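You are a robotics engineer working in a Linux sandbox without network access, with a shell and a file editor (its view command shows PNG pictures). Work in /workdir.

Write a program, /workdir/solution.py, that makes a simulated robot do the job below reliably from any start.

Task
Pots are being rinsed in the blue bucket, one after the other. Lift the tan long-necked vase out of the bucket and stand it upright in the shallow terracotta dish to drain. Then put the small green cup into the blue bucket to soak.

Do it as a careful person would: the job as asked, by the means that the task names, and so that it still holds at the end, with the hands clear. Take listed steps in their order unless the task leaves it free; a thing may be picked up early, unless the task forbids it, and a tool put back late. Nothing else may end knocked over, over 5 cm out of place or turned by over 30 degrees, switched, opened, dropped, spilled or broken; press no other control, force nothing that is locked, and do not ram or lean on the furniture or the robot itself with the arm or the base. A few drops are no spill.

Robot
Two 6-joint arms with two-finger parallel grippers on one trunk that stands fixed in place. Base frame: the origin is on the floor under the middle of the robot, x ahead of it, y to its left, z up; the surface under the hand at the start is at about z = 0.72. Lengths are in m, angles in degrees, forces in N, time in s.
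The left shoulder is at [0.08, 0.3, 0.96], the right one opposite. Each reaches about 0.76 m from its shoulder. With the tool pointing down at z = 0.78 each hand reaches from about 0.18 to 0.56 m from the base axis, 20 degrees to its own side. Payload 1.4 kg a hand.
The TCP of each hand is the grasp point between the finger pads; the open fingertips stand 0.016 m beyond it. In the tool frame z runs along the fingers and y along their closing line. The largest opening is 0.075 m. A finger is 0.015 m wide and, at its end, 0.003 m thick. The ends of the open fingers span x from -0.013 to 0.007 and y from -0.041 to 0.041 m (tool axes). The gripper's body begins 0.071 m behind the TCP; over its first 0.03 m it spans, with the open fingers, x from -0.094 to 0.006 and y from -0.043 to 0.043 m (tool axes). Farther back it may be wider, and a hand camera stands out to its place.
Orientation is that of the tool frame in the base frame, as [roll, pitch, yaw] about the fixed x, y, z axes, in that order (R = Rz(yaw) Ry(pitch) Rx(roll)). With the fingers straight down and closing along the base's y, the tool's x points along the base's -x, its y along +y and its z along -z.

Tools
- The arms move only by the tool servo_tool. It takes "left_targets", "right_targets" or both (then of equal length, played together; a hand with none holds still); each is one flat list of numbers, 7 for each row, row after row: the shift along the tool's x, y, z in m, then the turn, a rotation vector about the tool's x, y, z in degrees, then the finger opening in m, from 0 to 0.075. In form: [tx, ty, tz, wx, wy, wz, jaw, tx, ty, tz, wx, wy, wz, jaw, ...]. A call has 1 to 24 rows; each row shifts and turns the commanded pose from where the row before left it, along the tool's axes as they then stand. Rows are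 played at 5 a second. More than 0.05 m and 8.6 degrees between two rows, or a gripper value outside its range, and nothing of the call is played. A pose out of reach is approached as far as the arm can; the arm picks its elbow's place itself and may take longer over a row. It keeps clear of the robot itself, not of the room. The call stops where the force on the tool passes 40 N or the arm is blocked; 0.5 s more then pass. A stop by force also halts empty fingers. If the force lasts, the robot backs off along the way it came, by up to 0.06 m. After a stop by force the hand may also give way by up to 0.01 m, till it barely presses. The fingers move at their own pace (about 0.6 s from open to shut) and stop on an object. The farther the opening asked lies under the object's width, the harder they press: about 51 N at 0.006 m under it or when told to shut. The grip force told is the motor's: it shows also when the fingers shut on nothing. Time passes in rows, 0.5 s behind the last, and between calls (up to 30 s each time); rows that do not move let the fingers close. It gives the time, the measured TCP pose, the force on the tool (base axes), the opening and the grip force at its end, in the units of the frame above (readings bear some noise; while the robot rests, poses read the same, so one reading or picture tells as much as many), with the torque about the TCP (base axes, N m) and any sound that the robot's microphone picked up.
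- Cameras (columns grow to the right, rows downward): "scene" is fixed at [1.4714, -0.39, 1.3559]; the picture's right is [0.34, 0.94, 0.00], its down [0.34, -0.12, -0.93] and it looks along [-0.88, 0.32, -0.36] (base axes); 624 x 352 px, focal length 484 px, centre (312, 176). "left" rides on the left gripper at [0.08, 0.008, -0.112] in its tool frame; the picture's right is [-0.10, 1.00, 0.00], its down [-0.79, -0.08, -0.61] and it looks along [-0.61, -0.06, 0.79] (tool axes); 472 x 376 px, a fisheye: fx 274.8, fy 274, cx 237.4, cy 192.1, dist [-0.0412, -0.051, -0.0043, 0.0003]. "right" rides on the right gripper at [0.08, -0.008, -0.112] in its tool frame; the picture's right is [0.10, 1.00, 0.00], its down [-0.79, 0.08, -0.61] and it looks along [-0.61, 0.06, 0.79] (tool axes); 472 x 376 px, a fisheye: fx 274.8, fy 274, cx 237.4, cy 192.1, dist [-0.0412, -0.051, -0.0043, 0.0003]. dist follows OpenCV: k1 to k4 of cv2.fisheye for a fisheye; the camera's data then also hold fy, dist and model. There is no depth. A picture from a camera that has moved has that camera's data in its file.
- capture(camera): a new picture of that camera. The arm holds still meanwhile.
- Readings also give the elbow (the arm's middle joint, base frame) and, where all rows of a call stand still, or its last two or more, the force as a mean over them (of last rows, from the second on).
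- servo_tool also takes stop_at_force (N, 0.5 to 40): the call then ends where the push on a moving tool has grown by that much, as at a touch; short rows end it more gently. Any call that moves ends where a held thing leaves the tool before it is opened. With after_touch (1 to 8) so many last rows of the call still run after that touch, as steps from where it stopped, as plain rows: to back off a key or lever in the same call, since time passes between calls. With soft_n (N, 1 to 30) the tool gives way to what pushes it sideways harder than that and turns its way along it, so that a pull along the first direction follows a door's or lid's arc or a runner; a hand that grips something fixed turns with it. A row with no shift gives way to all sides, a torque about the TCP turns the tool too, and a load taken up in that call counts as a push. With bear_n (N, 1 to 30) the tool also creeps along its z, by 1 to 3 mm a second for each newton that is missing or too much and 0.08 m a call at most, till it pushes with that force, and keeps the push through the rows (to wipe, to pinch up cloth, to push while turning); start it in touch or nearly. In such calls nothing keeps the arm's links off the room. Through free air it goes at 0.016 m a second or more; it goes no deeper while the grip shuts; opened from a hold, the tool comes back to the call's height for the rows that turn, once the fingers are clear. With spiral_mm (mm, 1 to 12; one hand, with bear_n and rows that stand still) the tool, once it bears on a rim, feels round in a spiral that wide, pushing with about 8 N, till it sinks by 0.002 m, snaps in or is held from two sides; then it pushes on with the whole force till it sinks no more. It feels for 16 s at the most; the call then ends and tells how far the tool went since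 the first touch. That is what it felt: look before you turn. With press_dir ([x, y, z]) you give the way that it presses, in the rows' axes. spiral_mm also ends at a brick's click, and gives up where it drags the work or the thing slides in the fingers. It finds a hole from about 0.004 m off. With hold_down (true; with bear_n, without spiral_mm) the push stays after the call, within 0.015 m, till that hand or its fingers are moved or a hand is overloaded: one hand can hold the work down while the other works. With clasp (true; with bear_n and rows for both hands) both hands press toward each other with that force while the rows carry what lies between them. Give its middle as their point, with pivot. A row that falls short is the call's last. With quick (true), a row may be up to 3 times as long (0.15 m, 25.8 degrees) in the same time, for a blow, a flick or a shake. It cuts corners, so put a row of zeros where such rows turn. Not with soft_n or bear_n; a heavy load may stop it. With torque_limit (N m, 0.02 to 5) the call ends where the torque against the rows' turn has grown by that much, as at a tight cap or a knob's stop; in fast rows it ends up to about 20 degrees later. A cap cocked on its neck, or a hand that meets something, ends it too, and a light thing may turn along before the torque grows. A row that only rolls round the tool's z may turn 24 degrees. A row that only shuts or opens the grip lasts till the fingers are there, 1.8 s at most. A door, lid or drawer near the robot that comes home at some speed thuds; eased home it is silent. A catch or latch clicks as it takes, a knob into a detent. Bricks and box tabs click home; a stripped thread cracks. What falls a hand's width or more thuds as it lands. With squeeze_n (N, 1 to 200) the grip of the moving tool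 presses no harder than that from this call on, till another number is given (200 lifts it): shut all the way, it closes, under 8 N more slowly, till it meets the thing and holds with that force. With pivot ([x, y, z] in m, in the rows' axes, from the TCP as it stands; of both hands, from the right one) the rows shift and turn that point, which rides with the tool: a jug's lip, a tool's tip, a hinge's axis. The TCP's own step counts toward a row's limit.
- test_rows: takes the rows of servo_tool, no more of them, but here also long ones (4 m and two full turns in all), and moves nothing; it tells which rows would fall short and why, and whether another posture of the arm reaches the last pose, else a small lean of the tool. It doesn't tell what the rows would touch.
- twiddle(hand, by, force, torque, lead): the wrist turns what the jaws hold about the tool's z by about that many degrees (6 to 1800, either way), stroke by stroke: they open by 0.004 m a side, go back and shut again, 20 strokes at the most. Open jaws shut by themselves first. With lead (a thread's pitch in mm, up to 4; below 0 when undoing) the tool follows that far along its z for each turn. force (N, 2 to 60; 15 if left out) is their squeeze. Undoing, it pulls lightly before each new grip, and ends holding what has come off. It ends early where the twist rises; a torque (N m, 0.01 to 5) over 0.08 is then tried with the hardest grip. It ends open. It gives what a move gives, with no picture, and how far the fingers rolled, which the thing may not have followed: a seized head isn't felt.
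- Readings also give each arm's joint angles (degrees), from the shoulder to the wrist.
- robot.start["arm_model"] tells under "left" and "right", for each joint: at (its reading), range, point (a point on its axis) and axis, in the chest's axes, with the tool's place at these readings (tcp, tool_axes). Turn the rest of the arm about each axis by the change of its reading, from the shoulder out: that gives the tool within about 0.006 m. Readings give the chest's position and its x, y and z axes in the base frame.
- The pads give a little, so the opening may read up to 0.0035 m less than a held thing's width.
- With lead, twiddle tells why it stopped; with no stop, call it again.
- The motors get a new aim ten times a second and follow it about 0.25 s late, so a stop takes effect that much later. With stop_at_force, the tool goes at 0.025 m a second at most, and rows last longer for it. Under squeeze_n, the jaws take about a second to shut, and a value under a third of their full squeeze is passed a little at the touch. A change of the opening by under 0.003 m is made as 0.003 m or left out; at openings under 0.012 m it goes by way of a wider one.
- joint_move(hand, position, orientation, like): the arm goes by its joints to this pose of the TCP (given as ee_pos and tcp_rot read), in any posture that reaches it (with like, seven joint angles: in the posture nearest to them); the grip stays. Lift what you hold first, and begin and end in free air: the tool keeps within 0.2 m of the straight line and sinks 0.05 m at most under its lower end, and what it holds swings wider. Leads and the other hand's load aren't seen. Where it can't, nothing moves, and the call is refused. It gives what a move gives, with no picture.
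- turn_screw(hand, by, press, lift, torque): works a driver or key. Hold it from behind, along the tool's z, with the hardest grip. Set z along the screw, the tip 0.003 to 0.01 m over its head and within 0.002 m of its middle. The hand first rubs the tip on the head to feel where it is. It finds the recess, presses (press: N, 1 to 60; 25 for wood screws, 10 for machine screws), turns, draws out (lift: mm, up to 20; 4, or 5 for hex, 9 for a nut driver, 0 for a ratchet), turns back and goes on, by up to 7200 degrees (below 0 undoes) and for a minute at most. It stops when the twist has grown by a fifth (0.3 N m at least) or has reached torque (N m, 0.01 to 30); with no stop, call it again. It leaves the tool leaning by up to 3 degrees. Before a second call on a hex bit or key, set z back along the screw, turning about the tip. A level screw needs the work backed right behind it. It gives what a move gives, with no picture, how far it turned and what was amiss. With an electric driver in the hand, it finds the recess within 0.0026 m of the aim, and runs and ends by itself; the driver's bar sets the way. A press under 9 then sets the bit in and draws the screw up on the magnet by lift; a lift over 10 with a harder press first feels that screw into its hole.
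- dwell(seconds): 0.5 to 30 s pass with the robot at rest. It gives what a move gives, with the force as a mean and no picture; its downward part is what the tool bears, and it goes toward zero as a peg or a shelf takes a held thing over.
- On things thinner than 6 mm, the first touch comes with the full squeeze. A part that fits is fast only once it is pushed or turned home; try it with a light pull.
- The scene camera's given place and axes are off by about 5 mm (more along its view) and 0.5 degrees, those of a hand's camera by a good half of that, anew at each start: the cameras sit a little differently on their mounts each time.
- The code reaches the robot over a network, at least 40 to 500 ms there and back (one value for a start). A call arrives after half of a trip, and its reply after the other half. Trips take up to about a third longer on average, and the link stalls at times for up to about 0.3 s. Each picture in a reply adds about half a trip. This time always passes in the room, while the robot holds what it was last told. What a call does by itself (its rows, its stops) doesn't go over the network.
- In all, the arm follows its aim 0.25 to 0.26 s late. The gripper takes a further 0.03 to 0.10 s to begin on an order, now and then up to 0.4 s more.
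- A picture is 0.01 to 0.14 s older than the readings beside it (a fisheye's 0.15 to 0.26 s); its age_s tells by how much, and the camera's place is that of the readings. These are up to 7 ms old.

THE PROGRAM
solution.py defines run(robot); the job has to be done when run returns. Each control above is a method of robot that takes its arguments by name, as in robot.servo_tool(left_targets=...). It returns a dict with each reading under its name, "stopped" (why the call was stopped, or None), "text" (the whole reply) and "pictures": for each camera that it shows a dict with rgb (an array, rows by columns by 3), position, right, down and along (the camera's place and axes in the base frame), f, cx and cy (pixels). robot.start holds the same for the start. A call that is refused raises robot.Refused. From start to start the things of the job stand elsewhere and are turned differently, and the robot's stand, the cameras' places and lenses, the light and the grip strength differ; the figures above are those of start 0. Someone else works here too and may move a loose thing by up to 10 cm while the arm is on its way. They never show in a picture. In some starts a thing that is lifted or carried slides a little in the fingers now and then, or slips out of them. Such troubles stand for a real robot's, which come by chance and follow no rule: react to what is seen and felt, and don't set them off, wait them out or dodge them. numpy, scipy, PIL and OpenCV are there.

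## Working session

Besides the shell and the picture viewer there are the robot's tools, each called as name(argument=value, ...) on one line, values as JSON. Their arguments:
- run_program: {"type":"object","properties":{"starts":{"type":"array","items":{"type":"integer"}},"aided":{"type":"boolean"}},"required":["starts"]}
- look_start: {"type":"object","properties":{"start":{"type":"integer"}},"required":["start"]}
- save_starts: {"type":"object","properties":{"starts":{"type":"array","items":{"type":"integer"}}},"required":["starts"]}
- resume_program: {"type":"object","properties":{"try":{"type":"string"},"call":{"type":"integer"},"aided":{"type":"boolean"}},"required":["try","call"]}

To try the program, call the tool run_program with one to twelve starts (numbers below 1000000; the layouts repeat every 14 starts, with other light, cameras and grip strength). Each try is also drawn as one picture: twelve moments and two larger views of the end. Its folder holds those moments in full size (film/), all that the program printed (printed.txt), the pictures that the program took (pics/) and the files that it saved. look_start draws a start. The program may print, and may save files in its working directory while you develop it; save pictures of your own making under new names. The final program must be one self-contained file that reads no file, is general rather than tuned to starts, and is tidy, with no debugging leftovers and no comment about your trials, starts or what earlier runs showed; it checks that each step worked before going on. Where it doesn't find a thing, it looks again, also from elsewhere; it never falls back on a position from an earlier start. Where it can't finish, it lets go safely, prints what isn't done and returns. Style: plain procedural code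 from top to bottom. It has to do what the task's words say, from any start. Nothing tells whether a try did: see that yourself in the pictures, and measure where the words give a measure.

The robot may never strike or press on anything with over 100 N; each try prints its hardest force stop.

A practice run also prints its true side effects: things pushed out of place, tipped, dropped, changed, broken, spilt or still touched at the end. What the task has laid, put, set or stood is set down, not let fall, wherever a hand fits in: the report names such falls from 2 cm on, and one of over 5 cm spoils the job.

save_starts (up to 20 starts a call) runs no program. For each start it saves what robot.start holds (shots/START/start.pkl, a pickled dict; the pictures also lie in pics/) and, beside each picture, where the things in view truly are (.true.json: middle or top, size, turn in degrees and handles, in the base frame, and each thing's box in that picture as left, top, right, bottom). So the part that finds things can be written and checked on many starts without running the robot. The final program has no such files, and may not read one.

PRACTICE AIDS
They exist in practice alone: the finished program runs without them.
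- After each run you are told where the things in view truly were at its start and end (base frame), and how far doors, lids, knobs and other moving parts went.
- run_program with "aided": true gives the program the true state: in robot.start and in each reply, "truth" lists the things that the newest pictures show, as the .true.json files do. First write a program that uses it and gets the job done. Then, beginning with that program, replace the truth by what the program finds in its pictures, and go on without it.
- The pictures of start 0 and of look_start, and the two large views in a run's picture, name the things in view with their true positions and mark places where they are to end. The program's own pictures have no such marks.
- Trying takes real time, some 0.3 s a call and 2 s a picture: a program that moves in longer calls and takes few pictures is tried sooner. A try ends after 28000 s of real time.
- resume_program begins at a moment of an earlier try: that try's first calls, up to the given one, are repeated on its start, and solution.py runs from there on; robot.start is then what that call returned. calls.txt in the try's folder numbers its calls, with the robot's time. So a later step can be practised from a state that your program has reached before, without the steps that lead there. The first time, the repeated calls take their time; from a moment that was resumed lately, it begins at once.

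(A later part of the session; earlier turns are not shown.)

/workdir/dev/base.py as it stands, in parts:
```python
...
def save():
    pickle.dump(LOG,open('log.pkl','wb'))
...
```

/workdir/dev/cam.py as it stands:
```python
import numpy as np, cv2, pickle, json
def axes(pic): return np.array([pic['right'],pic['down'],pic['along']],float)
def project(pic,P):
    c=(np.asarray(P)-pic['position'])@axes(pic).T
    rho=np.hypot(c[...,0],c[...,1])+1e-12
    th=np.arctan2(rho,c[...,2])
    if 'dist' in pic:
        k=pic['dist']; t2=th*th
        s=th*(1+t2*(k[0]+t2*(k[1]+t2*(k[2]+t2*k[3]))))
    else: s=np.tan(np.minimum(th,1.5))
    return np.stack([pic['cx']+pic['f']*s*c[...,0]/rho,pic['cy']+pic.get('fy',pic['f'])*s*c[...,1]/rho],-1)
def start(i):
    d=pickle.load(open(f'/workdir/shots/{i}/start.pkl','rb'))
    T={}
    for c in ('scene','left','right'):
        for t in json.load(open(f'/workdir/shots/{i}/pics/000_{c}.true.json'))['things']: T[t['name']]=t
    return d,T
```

View /workdir/dev/z.png

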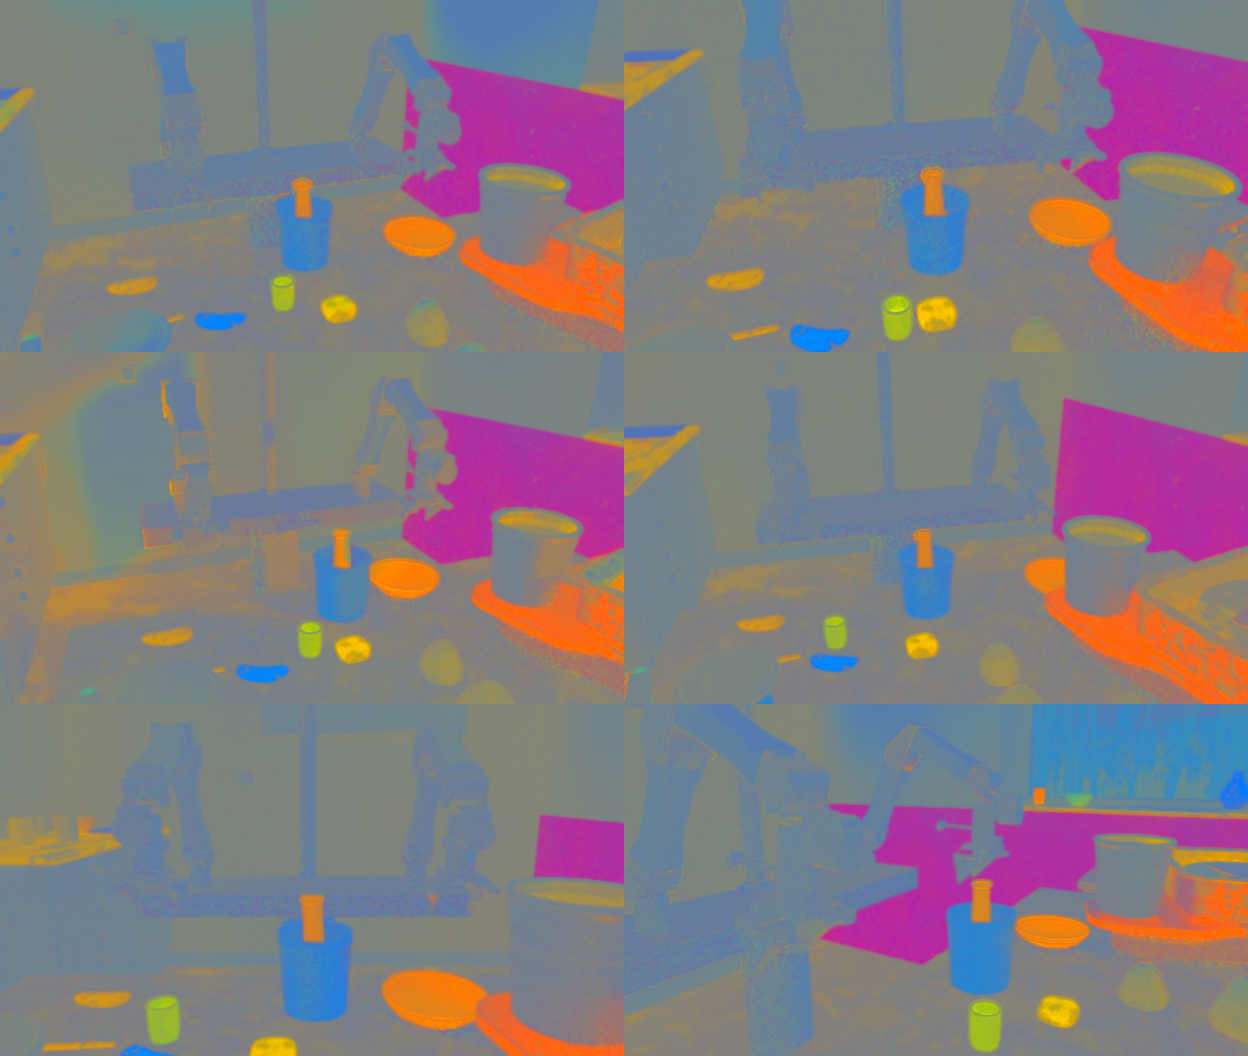

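```bash
cd /workdir; cat > dev/vis.py <<'EOF'
import cv2
import numpy as np
from scipy.ndimage import maximum_filter
from scipy.spatial.transform import Rotation

UP = np.array([0.0, 0.0, 1.0])
TABLE = 0.72

# The things are all round: each has an outline (radius, height above its foot) and a colour,
# given as hue, hue tolerance and least saturation of (log R/G, log B/G) against the table.
BUCKET = {"outline": [(0.056, 0.0), (0.068, 0.125), (0.070, 0.15)], "colour": (139, 35, 0.19)}
DISH = {"outline": [(0.070, 0.0), (0.094, 0.036), (0.093, 0.04)], "colour": (-46, 13, 0.22)}
CUP = {"outline": [(0.021, 0.0), (0.025, 0.012), (0.025, 0.060), (0.024, 0.062)], "colour": (-98, 12, 0.2)}
VASE = {"outline": [(0.030, 0.0), (0.045, 0.02), (0.054, 0.05), (0.056, 0.078), (0.035, 0.1), (0.0205, 0.112),
                    (0.018, 0.197), (0.021, 0.202), (0.020, 0.208)], "colour": (-49, 16, 0.18)}
NECK = {"outline": [(0.020, 0.135)] + VASE["outline"][-3:], "colour": VASE["colour"], "part": True}


def unit(v):
    return v / (np.linalg.norm(v, axis=-1, keepdims=True) + 1e-12)


def turn_between(a, b):
    """The smallest rotation that takes direction a to direction b."""
    return Rotation.align_vectors([b], [a])[0].as_matrix()


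def project(pic, points):
    c = (points - pic["position"]) @ np.array([pic["right"], pic["down"], pic["along"]]).T
    rho = np.hypot(c[..., 0], c[..., 1]) + 1e-12
    angle = np.arctan2(rho, c[..., 2])
    if "dist" in pic:
        s = angle * np.polyval([*pic["dist"][::-1], 1.0], np.minimum(angle, 1.1) ** 2)
    else:
        s = np.tan(np.minimum(angle, 1.5))
    return np.stack([pic["cx"] + pic["f"] * s * c[..., 0] / rho - 0.5,
                     pic["cy"] + pic.get("fy", pic["f"]) * s * c[..., 1] / rho - 0.5], -1)


def sample(image, pixels):
    """Values of an image at an (n, m, 2) array of pixels; zero outside it."""
    return cv2.remap(image, pixels.astype(np.float32), None, cv2.INTER_LINEAR)


def prepare(pic, white=None):
    """Adds the picture's chromaticity against the table and a mask of its usable pixels."""
    pic = dict(pic, rgb=pic["rgb"].astype(np.float32))
    log = np.log(cv2.GaussianBlur(pic["rgb"], (0, 0), 0.7) + 6)
    chroma = np.stack([log[..., 0] - log[..., 1], log[..., 2] - log[..., 1]], -1)
    pic["usable"] = np.ones(chroma.shape[:2], np.float32)
    if "dist" in pic:
        rows, cols = np.indices(chroma.shape[:2])
        pic["usable"][np.hypot(cols - pic["cx"], rows - pic["cy"]) > 0.85 * pic["f"]] = 0
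    if white is None:
        xs, ys = np.meshgrid(np.arange(0.33, 0.7, 0.005), np.arange(-0.45, 0.45, 0.005))
        pixels = project(pic, np.stack([xs, ys, 0 * xs + TABLE], -1))
        seen = sample(chroma, pixels)[sample(pic["usable"], pixels) > 0.99]
        white = np.median(seen, 0)
        white = np.median(seen[np.linalg.norm(seen - white, axis=1) < 0.12], 0)
    pic["white"], pic["chroma"] = white, chroma - white
    return pic


def likeness(pic, thing):
    """For each pixel, from 0 to 1, how much it has the thing's colour."""
    hue, tolerance, least = thing["colour"]
    z = (pic["chroma"][..., 0] + 1j * pic["chroma"][..., 1]) * np.exp(-1j * np.radians(hue))
    in_hue = 1 / (1 + (np.degrees(np.angle(z)) / tolerance) ** 6)
    return (in_hue * (0.5 + 0.5 * np.tanh((np.abs(z) - least) / 0.05))).astype(np.float32)


def surface(thing, step, around):
    """A grid of points on the thing, as rings from its foot to its top."""
    corners = np.array(thing["outline"])
    rings = [np.linspace(a, b, int(np.linalg.norm(b - a) / step) + 1, endpoint=False)
             for a, b in zip(corners, corners[1:])]
    foot = [] if thing.get("part") else [[(0.0, corners[0, 1])]]
    r, z = np.vstack(foot + rings + [corners[-1:], [(0.0, corners[-1, 1])]]).T
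    phi = np.linspace(0, 2 * np.pi, around, endpoint=False)
    return np.stack([np.outer(r, np.cos(phi)), np.outer(r, np.sin(phi)), np.outer(z, 0 * phi + 1)], -1)


def contour(thing, foot, axis, eye):
    """Points on the thing's contour as seen from the eye, and the outward normals there."""
    grid = surface(thing, 0.003, 96) @ turn_between(UP, axis).T + foot
    beside = np.roll(grid, -1, 1)
    normal = unit(np.cross(beside[1:] - grid[:-1], grid[1:] - beside[:-1]))
    facing = np.sum(normal * (eye - grid[:-1]), -1) > 0
    ring, side = facing[1:] != facing[:-1], facing != np.roll(facing, 1, 1)
    side[np.linalg.norm(grid[1:] - grid[:-1], axis=-1) > 0.0031] = False
    a = np.vstack([grid[1:-1][ring], grid[:-1][side]])
    b = np.vstack([beside[1:-1][ring], grid[1:][side]])
    outward = np.vstack([(normal[1:] + normal[:-1])[ring], normal[side]])
    points = (a + b) / 2
    normals = unit(np.cross(b - a, points - eye))
    return points, normals * np.sign(np.sum(normals * outward, -1, keepdims=True))


def edges(pic, like, points, normals, reach):
    """Seeks the thing's edge along each normal: offsets (m), sharpness (0 to 1), usability, pixel sizes."""
    pixel = 0.001 / np.linalg.norm(project(pic, points + 0.001 * normals) - project(pic, points), axis=-1)
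    steps = np.arange(-reach - 4, reach + 4.1, 0.5)
    pixels = project(pic, points[:, None] + normals[:, None] * (pixel[:, None] * steps)[..., None])
    values, usable = sample(like, pixels), sample(pic["usable"], pixels) > 0.99
    windows = np.lib.stride_tricks.sliding_window_view(values, 17, 1)
    clear = np.lib.stride_tricks.sliding_window_view(usable, 17, 1).all(-1)
    drop = (windows[..., :8].mean(-1) - windows[..., 9:].mean(-1)) * clear
    best = np.argmax(drop * (1 - 0.3 * np.abs(steps[8:-8]) / reach), 1)
    each = np.arange(len(points))
    rgb = sample(pic["rgb"], pixels)[each[:, None], best[:, None] + np.arange(17)]
    inner, outer = rgb[:, :4].mean(1, keepdims=True), rgb[:, -4:].mean(1, keepdims=True)
    share = np.sum((rgb - outer) * (inner - outer), -1) / (np.sum((inner - outer) ** 2, -1) + 1)
    fine = 0.5 * np.clip(share[:, 4:-4], 0, 1).sum(1) - 2.25
    return (steps[best + 8] + fine) * pixel, drop[each, best], clear[:, clear.shape[1] // 2], pixel


def fit(pic, thing, foot, axis=UP, rise=0.002, lean=0.1, reach=8, like=None):
    """Fits the thing's contour to a picture; rise (m) and lean (degrees) tell how free its height and axis are."""
    like = likeness(pic, thing) if like is None else like
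    middle = (thing["outline"][0][1] + thing["outline"][-1][1]) / 2
    centre = foot + middle * axis
    prior = np.array([1 / 0.1, 1 / 0.1, 1 / rise] + [1 / np.radians(lean)] * 3) ** 2
    state = np.zeros(6)
    for span in (reach, reach, 0.7 * reach, 0.5 * reach, 4, 3, 3, 3):
        now = Rotation.from_rotvec(state[3:]).apply(axis)
        points, normals = contour(thing, centre + state[:3] - middle * now, now, pic["position"])
        offset, sharp, clear, pixel = edges(pic, like, points, normals, np.ceil(max(span, 3)))
        slope = np.hstack([normals, np.cross(points - centre - state[:3], normals)]) / pixel[:, None]
        change = np.zeros(6)
        for _ in range(5):
            miss = offset / pixel - slope @ change
            weight = np.clip(2 * sharp - 0.4, 0, 1) / (1 + (miss / max(0.3 * span, 1)) ** 2) ** 2 / 9
            normal_matrix = slope.T @ (slope * weight[:, None]) + np.diag(prior)
            change = np.linalg.solve(normal_matrix, slope.T @ (weight * offset / pixel) - prior * state)
        state += change
    now = Rotation.from_rotvec(state[3:]).apply(axis)
    foot = centre + state[:3] - middle * now
    good = (sharp > 0.3) & (np.abs(miss) < 1.5)
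    body = project(pic, surface(thing, 0.008, 16) * [0.75, 0.75, 1] @ turn_between(UP, now).T + foot)
    in_view = sample(pic["usable"], body)
    return {"foot": foot, "axis": now, "edge": good.sum() / max(clear.sum(), 0.3 * len(good)),
            "fill": np.sum(sample(like, body) * in_view) / max(in_view.sum(), 0.3 * in_view.size),
            "doubt": np.sqrt(np.trace(np.linalg.inv(normal_matrix)[:3, :3])),
            "dbg": (points, normals, offset, sharp, good, clear)}


def find(pic, thing, near=None, within=0.16, height=TABLE, **freedom):
    """Searches a picture for the upright thing, all over the table or near a place; the best fit or None."""
    like = likeness(pic, thing)
    step = 0.01 if near is None or within > 0.05 else 0.004
    low, high = ((0.2, -0.5), (0.85, 0.6)) if near is None else (near[:2] - within, near[:2] + within)
    xs, ys = np.meshgrid(np.arange(low[0], high[0], step), np.arange(low[1], high[1], step))
    feet = np.stack([xs, ys, 0 * xs + height], -1).reshape(-1, 3)
    body = (surface(thing, 0.015, 10) * [0.85, 0.85, 1]).reshape(-1, 3)
    score = sample(like * pic["usable"], project(pic, feet[:, None] + body)).mean(1).reshape(xs.shape)
    peaks = np.flatnonzero((score == maximum_filter(score, 7)) & (score > 0.15))
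    fits = [fit(pic, thing, feet[i], like=like, **freedom) for i in sorted(peaks, key=lambda i: -score.flat[i])[:4]]
    return max(fits, key=lambda f: f["edge"] * f["fill"], default=None)
EOF
cat > dev/dbg.py <<'EOF'
import sys; sys.path.insert(0,'/workdir/dev')
from vis import *
import pickle, json
from PIL import Image
from cam import start
def draw(pic,fits,S=2,label=''):
    im=cv2.resize(pic['rgb'].astype(np.uint8),None,fx=S,fy=S,interpolation=cv2.INTER_CUBIC)
    for f in fits:
        if not f: continue
        p,n,o,s,g,c=f['dbg']
        for q,gg,cc in zip(project(pic,p),g,c):
            cv2.circle(im,tuple(((q+0.5)*S).astype(int)),1,(0,255,0) if gg else (255,0,0) if cc else (0,0,255),-1)
    cv2.putText(im,str(label),(5,20),0,0.7,(255,255,0),2)
    return im
def tile(ims,cols,out='/workdir/dev/z.png'):
    h=max(i.shape[0] for i in ims); w=max(i.shape[1] for i in ims)
    W=np.zeros((h*((len(ims)+cols-1)//cols),w*cols,3),np.uint8)
    for j,i in enumerate(ims): W[h*(j//cols):h*(j//cols)+i.shape[0],w*(j%cols):w*(j%cols)+i.shape[1]]=i
    Image.fromarray(W).save(out)
def load(run,name):
    p=json.load(open(f'/workdir/runs/{run}/pics/{name}.json'))
    p={k:np.array(v) if isinstance(v,list) else v for k,v in p.items()}
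    p['rgb']=np.array(Image.open(f'/workdir/runs/{run}/pics/{name}.png').convert('RGB'))
    return p
def tilt(a): return np.degrees(np.arccos(a[2]))
EOF
cat > dev/e1.py <<'EOF'
from dbg import *
import time
ims=[]
for i in range(20):
    d,T=start(i); p=prepare(d['pictures']['scene'])
    t0=time.time()
    b=find(p,BUCKET); n=find(p,NECK,near=b['foot'],within=0.03,height=0.725); di=find(p,DISH); c=find(p,CUP)
    s='%2d'%i
    for f,name in ((b,'small slop tub'),(n,'long-necked vase'),(di,'terracotta dish'),(c,'green cup')):
        s+=' | %s %-11s e%.2f f%.2f'%(name.split()[-1],((f['foot']-T[name]['centre'])[:2]*1000).round(),f['edge'],f['fill']) if f else ' | none'
    print(s,'%.1fs'%(time.time()-t0))
    if i in (4,6,11,17): ims.append(draw(p,[b,n,di,c],2,i)[200:,350:1100])
tile(ims,2)
EOF
cd dev; python3 e1.py
```

```text
 0 | tub [ 24. -11.] e0.84 f0.83 | vase [ 25. -14.] e0.97 f0.93 | dish [ 12. -10.] e0.69 f1.00 | cup [19. -7.]   e0.70 f0.97 1.3s
 1 | tub [10. -3.]   e0.82 f0.84 | vase [ 0. -3.]   e1.00 f0.97 | dish [-6.  5.]   e0.77 f1.00 | cup [11. -1.]   e0.88 f0.96 1.1s
 2 | tub [ 10. -13.] e0.77 f0.82 | vase [  5. -11.] e0.99 f0.98 | dish [-0. -4.]   e0.61 f1.00 | cup [  8. -10.] e0.88 f0.99 1.0s
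 3 | tub [-2.  0.]   e0.79 f0.81 | vase [-15.   2.] e0.95 f0.95 | dish [-19.   9.] e0.42 f0.80 | cup [-5. -0.]   e0.86 f0.93 0.9s
 4 | tub [ 3. -9.]   e0.66 f0.57 | vase [ -1. -10.] e0.81 f0.78 | dish [-6. -4.]   e0.86 f1.00 | cup [-1. -9.]   e0.89 f0.96 1.0s
 5 | tub [-18.   9.] e0.73 f0.80 | vase [-30.  16.] e0.97 f0.96 | dish [-28.  18.] e0.83 f1.00 | cup [-16.   6.] e0.86 f0.98 1.2s
 6 | tub [-4. -3.]   e0.89 f0.86 | vase [-11.  -4.] e0.96 f0.94 | dish [-21.   3.] e0.45 f0.65 | cup [-3.  0.]   e0.84 f0.98 1.1s
 7 | tub [16.  1.]   e0.69 f0.86 | vase [3. 7.]     e0.75 f0.93 | dish [11.  4.]   e0.75 f1.00 | cup [12.  2.]   e0.63 f0.99 1.0s
 8 | tub [1. 4.]     e0.71 f0.83 | vase [-9.  7.]   e0.93 f0.96 | dish [-6. 15.]   e0.87 f1.00 | cup [2. 5.]     e0.85 f0.93 1.2s
 9 | tub [-3. 12.]   e0.77 f0.87 | vase [-8. 12.]   e0.90 f0.94 | dish [-14.  22.] e0.70 f1.00 | cup [-3. 15.]   e0.87 f0.90 1.1s
10 | tub [ 6. -1.]   e0.86 f0.83 | vase [ 4. -1.]   e1.00 f0.97 | dish [ 2. -0.]   e0.78 f1.00 | cup [4. 1.]     e0.92 f0.97 0.9s
11 | tub [-8. -1.]   e0.76 f0.84 | vase [-14.  -5.] e0.97 f0.98 | dish [-75. -59.] e0.22 f0.61 | cup [-9. -1.]   e0.86 f1.00 0.9s
12 | tub [15. -8.]   e0.84 f0.88 | vase [ 23. -10.] e0.80 f0.96 | dish [-3. -7.]   e0.47 f1.00 | cup [12. -3.]   e0.79 f0.98 0.9s
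13 | tub [-2. -4.]   e0.82 f0.86 | vase [-16.  -8.] e1.00 f0.97 | dish [-3. -4.]   e0.68 f1.00 | cup [-3. -5.]   e0.94 f0.98 1.1s
14 | tub [3. 6.]     e0.75 f0.85 | vase [-9.  7.]   e0.95 f0.95 | dish [-3. 13.]   e0.78 f1.00 | cup [2. 7.]     e0.93 f0.97 0.9s
15 | tub [-2. -2.]   e0.85 f0.82 | vase [-6. -1.]   e0.97 f0.96 | dish [-11.   6.] e0.88 f1.00 | cup [-1. -1.]   e0.93 f0.97 1.2s
16 | tub [-6. -0.]   e0.77 f0.86 | vase [-15.  -6.] e0.93 f0.96 | dish [-13.   1.] e0.66 f1.00 | cup [-7.  1.]   e0.85 f0.99 1.0s
17 | tub [  1. -16.] e0.88 f0.89 | vase [  6. -21.] e0.79 f0.93 | dish [-1. -9.]   e0.72 f1.00 | cup [ -2. -10.] e0.79 f0.98 1.0s
18 | tub [16.  6.]   e0.81 f0.83 | vase [11.  3.]   e0.82 f0.96 | dish [8. 9.]     e0.76 f1.00 | cup [14.  8.]   e0.87 f0.98 0.9s
19 | tub [10.  0.]   e0.60 f0.77 | vase [ 9. -4.]   e0.96 f0.97 | dish [3. 3.]     e0.89 f1.00 | cup [ 5. -1.]   e0.76 f1.00 0.9s
```

View /workdir/dev/z.png

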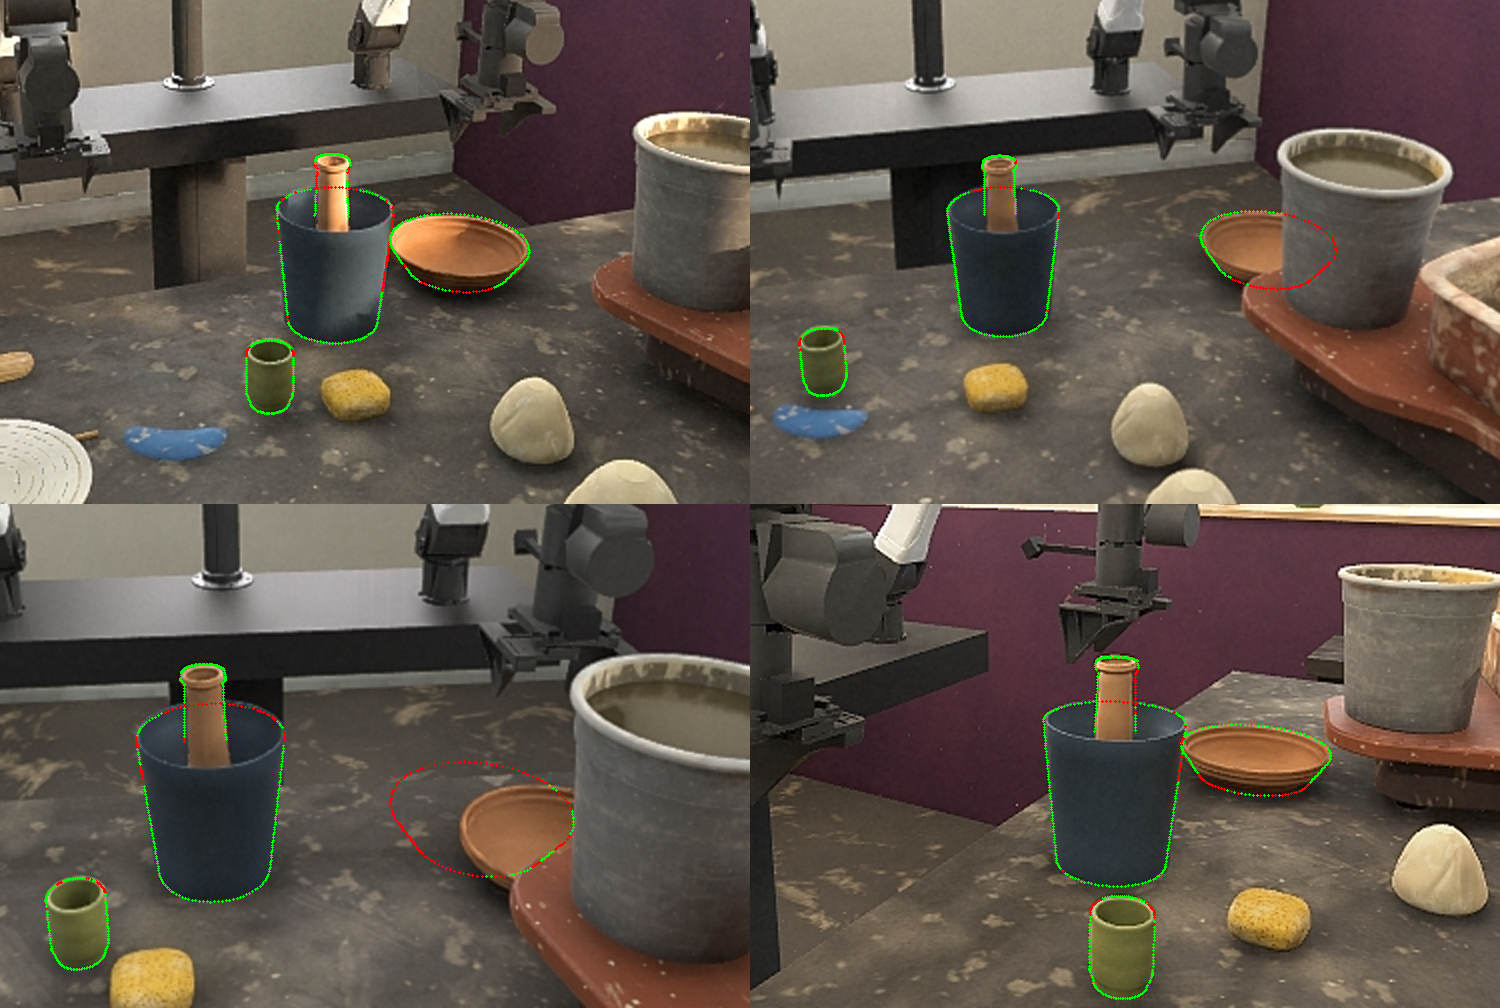

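```bash
cd /workdir/dev; python3 - <<'EOF'
import re
s=open('vis.py').read()
s=s.replace('''def likeness(pic, thing):''','''def hide_gripper(pic, position, rotation, opening):
    """Marks the pixels that the camera's own gripper covers as unusable."""
    parts = [[(x, y, z) for x in (-0.094, 0.008) for y in (-0.047, 0.047) for z in (-0.066, -0.16)]]
    for side in (-1, 1):
        parts.append([(x, side * (opening / 2 + y), z) for x, y, z in FINGER])
    covered = np.zeros(pic["usable"].shape, np.uint8)
    for part in parts:
        part = np.array(part)
        points = np.linspace(part[:, None], part[None], 7).reshape(-1, 3) @ rotation.T + position
        cv2.fillConvexPoly(covered, cv2.convexHull(project(pic, points).round().astype(np.int32)), 1)
    pic["usable"][covered > 0] = 0


def likeness(pic, thing):''')
s=s.replace('''def unit(v):''','''FINGER = [(-0.008, 0, 0.018), (0.002, 0, 0.018), (0.002, 0.004, 0.018), (0.004, 0.040, -0.056), (0.006, 0, -0.066),
          (-0.07, 0, -0.066), (-0.07, 0.036, -0.066)]


def unit(v):''')
s=s.replace('''    fits = [fit(pic, thing, feet[i], like=like, **freedom) for i in sorted(peaks, key=lambda i: -score.flat[i])[:4]]
''','''    fits = []
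    for peak in sorted(peaks, key=lambda i: -score.flat[i])[:3]:
        points, normals = (a[::3] for a in contour(thing, feet[peak], UP, pic["position"]))
        around = feet[(np.linalg.norm(feet - feet[peak], axis=1) < 2 * thing["outline"][-1][0]) & (score.ravel() > 0.1)]
        inner, outer = (sample(like * pic["usable"], project(pic, (around - feet[peak])[:, None] + points + d * normals))
                        for d in (-0.7 * step, 0.7 * step))
        fits.append(fit(pic, thing, around[np.argmax((inner - 1.5 * outer).mean(1))], like=like, **freedom))
''')
open('vis.py','w').write(s)
EOF
cat >> dbg.py <<'EOF'
def pose(r,h): return np.array(r[h+'_ee_pos']),Rotation.from_euler('xyz',r[h+'_tcp_rot'],degrees=True).as_matrix()
def logs(run): return pickle.load(open(f'/workdir/runs/{run}/log.pkl','rb'))
def shade(pic):
    p=dict(pic); p['rgb']=pic['rgb']*(0.55+0.45*pic['usable'][...,None])+(1-pic['usable'][...,None])*[0,0,60]; return p
EOF
cat > e2.py <<'EOF'
from dbg import *
d,T=start(2)
W={h:prepare(d['pictures'][h])['white'] for h in ('left','right')}
print(W)
ims=[]
L=logs('002_start2')+logs('003_start2')
for k,r in enumerate(L):
    (h,p),=r['pictures'].items()
    if h=='scene': continue
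    try: own=prepare(p)['white'].round(2)
    except Exception: own=None
    p=prepare(p,W[h]); P,R=pose(r,h); hide_gripper(p,P,R,r[h+'_opening'])
    T={t['name']:t for t in r['truth']}
    s=f'{k} {h} {own}'; fs=[]
    for thing,name in ((BUCKET,'small slop tub'),(NECK if h=='left' else VASE,'long-necked vase'),(CUP,'green cup')):
        if name not in T or (h=='left' and thing is CUP): continue
        t=T[name]; foot=np.array(t['centre'])-[0,0,t['size'][2]/2]
        f=fit(p,thing,foot,rise=0.03,lean=4,reach=14); fs.append(f)
        c=f['foot']+f['axis']*t['size'][2]/2
        s+=' | %s %-16s ax %s e%.2f f%.2f d%.1f'%(name.split()[-1],((c-t['centre'])*1000).round(),np.degrees(f['axis'][:2]).round(1),f['edge'],f['fill'],f['doubt']*1000)
    print(s)
    if k in (2,5,9,11,23,28): ims.append(draw(shade(p),fs,1.05,k))
tile(ims,3)
EOF
python3 e1.py | cut -c1-170 | sed -n '4p;7p;12p;13p'; python3 e2.py
```

```text
 3 | tub [-2.  0.]   e0.79 f0.81 | vase [-15.   2.] e0.95 f0.95 | dish [-19.   9.] e0.42 f0.80 | cup [-5. -0.]   e0.86 f0.93 1.0s
 6 | tub [-4. -3.]   e0.89 f0.86 | vase [-11.  -4.] e0.96 f0.94 | dish [-21.   3.] e0.45 f0.65 | cup [-3.  0.]   e0.84 f0.98 1.2s
11 | tub [-8. -1.]   e0.76 f0.84 | vase [-14.  -5.] e0.97 f0.98 | dish [-17.  -1.] e0.42 f0.47 | cup [-9. -1.]   e0.86 f1.00 1.0s
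12 | tub [15. -8.]   e0.84 f0.88 | vase [ 23. -10.] e0.79 f0.96 | dish [-3. -7.]   e0.47 f1.00 | cup [12. -3.]   e0.79 f0.98 0.9s
{'left': array([ 0.06646864, -0.11892459], dtype=float32), 'right': array([ 0.07072969, -0.09565413], dtype=float32)}Traceback (most recent call last):
  File "/workdir/dev/e2.py", line 12, in <module>
    p=prepare(p,W[h]); P,R=pose(r,h); hide_gripper(p,P,R,r[h+'_opening'])
                           ~~~~^^^^^
  File "/workdir/dev/dbg.py", line 26, in pose
    def pose(r,h): return np.array(r[h+'_ee_pos']),Rotation.from_euler('xyz',r[h+'_tcp_rot'],degrees=True).as_matrix()
                                   ~^^^^^^^^^^^^^
KeyError: 'left_ee_pos'
```

View /workdir/dev/z.png

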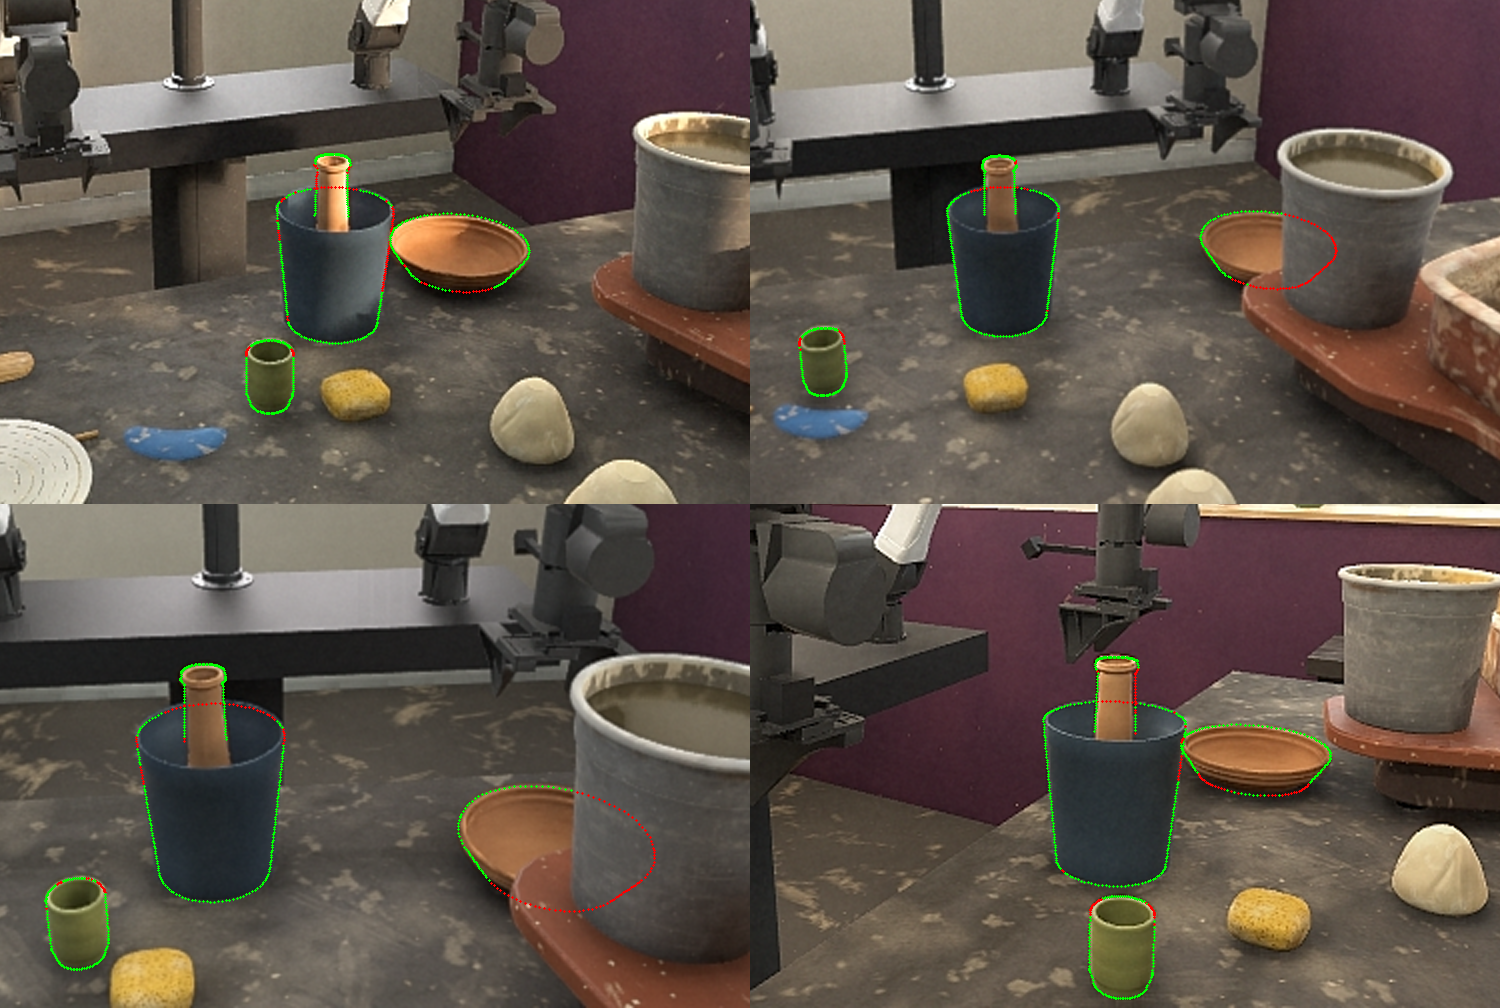

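```bash
cd /workdir/dev; cat >> dbg.py <<'EOF'
def toolpose(p,h,d):
    c=d['pictures'][h]; P,R=pose(d,h)
    A=lambda c:np.array([c['right'],c['down'],c['along']]).T
    M=A(p)@A(c).T
    return p['position']+M@(P-c['position']), M@R
EOF
sed -i "s/P,R=pose(r,h); hide_gripper(p,P,R,r\[h+'_opening'\])/P,R=toolpose(p,h,d); hide_gripper(p,P,R,0.0366 if 12<=k<=18 else 0.0488 if k>=25 else 0.075)/; s/(2,5,9,11,23,28)/(2,5,13,23,28,32)/" e2.py; python3 e2.py
```

```text
{'left': array([ 0.06646864, -0.11892459], dtype=float32), 'right': array([ 0.07072969, -0.09565413], dtype=float32)}
0 left [ 0.06 -0.11] | tub [  1.  -3. -14.] ax [1.1 1.9] e0.81 f0.65 d3.8 | vase [ 18. -13. -15.] ax [0.6 0.9] e0.96 f1.00 d8.1
2 left [ 0.06 -0.11] | tub [  2.  -2. -11.] ax [0.7 1.9] e0.73 f0.75 d2.7 | vase [ 19. -14. -10.] ax [1.8 0.2] e1.00 f0.98 d6.1
4 left [ 0.05 -0.11] | tub [ 1.  1. -7.]    ax [1.2 0.4] e0.72 f0.73 d1.9 | vase [ 20. -12.  -7.] ax [ 1.2 -1. ] e0.90 f0.99 d5.2
5 left [-0.16  0.09] | tub [-1.  1. -6.]    ax [1.2 1. ] e0.71 f0.69 d1.4 | vase [14. -9. -4.]    ax [0.7 0. ] e0.86 f1.00 d3.1
7 right [ 0.07 -0.1 ] | tub [ 4. -4. -9.]    ax [-1.2  1.6] e0.52 f0.84 d5.2 | vase [ 41.  90. -17.] ax [ 1.  -0.5] e0.36 f0.53 d11.8 | cup [-1. -4. -8.]    ax [1.3 0.8] e0.99 f1.00 d3.4
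9 right [ 0.07 -0.1 ] | tub [  6.   1. -11.] ax [-0.9  0.8] e0.50 f0.94 d5.5 | vase [0. 0. 0.]       ax [0. 0.] e0.00 f0.00 d144.6 | cup [ 0. -1. -8.]    ax [1.5 1.2] e0.97 f1.00 d2.0
11 left [-0.15  0.09] | tub [-1. -1. -6.]    ax [1.2 1. ] e0.74 f0.68 d1.3 | vase [ 15. -11.  -4.] ax [0.3 0.2] e0.88 f1.00 d3.1
12 left [-0.15  0.09] | tub [-1. -1. -6.]    ax [1.1 1.1] e0.80 f0.68 d1.3 | vase [ 12. -10.  -4.] ax [ 0.9 -0.4] e0.97 f1.00 d3.8
13 left [ 0.06 -0.11] | tub [0. 0. 0.]       ax [0. 0.] e0.00 f0.00 d144.6 | vase [11. -7. -4.]    ax [ 0.4 -0.9] e0.97 f0.99 d3.9
15 left [ 0.05 -0.1 ] | tub [-6.  5.  2.]    ax [-0.   0.9] e0.79 f0.86 d34.0 | vase [16. -3. -2.]    ax [-0.8  0.3] e0.78 f0.99 d5.0
17 left [ 0.07 -0.14] | tub [-3.  6. -1.]    ax [-0.1  0.6] e0.96 f0.99 d4.3 | vase [26. -5. 12.]    ax [-1.  -0.2] e0.88 f0.90 d5.4
19 left [ 0.07 -0.14] | tub [-5.  7. -1.]    ax [1.3 0.2] e0.87 f0.99 d6.8 | vase [18. -4.  3.]    ax [0.1 0.9] e0.40 f0.88 d3.6
20 left [ 0.07 -0.14] | tub [ 8. -5. -5.]    ax [-0.1  1. ] e0.87 f0.99 d4.1 | vase [32. -7. -1.]    ax [0.3 1.6] e0.39 f0.96 d7.6
22 right [ 0.07 -0.09] | tub [  2. -11.  -2.] ax [-1.8  0.6] e0.60 f0.01 d48.7 | vase [0. 0. 0.]       ax [0. 0.] e0.00 f0.00 d144.6 | cup [ 4.  2. -9.]    ax [0.2 0.7] e0.81 f1.00 d1.2
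24 right [ 0.07 -0.09] | tub [ 3. -9. -3.]    ax [-1.3  0.5] e0.52 f0.00 d48.6 | vase [0. 0. 0.]       ax [0. 0.] e0.00 f0.00 d144.6 | cup [ 3.  3. -8.]    ax [1.8 1.4] e0.87 f1.00 d1.2
25 right [ 0.07 -0.1 ] | tub [ 5. -2. -7.]    ax [0.8 1.1] e0.48 f0.88 d12.4 | vase [0. 0. 0.]       ax [0. 0.] e0.00 f0.00 d144.6 | cup [ 2. -1. -5.]    ax [0.1 0.3] e0.94 f1.00 d1.3
27 right [ 0.07 -0.09] | tub [ 2. -7. -7.]    ax [0.5 0.8] e0.71 f0.65 d2.9 | vase [ 12.   1. -16.] ax [1.9 4.3] e0.57 f1.00 d6.6 | cup [ 5. -3. -6.]    ax [-0.1  0.2] e0.92 f0.99 d1.3
29 right [ 0.06 -0.09] | tub [ 2. -6. -5.]    ax [0.8 2.3] e0.72 f0.55 d2.2 | vase [ 10.  -8. -10.] ax [0.5 2.4] e0.50 f0.97 d4.8 | cup [ 4. -2. -6.]    ax [-0.2 -0. ] e0.88 f0.99 d1.3
31 right [ 0.07 -0.1 ] | tub [ 5. -2. -6.]    ax [-0.4  0.5] e0.47 f0.70 d1.4 | vase [ 18.  26. -11.] ax [0.7 1.1] e0.49 f0.89 d5.4 | cup [ 5. -2. -6.]    ax [-0.4 -0.3] e0.84 f1.00 d1.4
33 right [-0.13  0.1 ] | tub [ 5. -1. -5.]    ax [0.7 1.9] e0.36 f0.96 d1.2 | vase [ 18.  22. -10.] ax [1.  1.7] e0.45 f0.89 d5.6 | cup [-15. -22.   6.] ax [0.1 0.3] e0.18 f0.03 d46.6
35 right [-0.16  0.12] | tub [ 2. -2.  1.]    ax [2.9 3.6] e0.64 f0.99 d4.3 | vase [ 16.  31. -23.] ax [4.4 0. ] e0.43 f0.99 d5.3 | cup [0. 0. 0.]       ax [0. 0.] e0.00 f0.00 d144.6
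37 right [-0.16  0.12] | tub [ 3. -1. -1.]    ax [3.8 3.7] e0.68 f0.99 d4.5 | vase [ 19.  24. -11.] ax [-0.6  0.5] e0.44 f0.88 d5.4
39 right [ 0.07 -0.09] | tub [ 1. -5. -5.]    ax [2.1 1.1] e0.88 f0.79 d2.4 | vase [ 12.   6. -16.] ax [1.6 3.8] e0.54 f1.00 d6.6 | cup [ 0. -8. -0.]    ax [-0.1  0.1] e1.00 f0.68 d9.5
```

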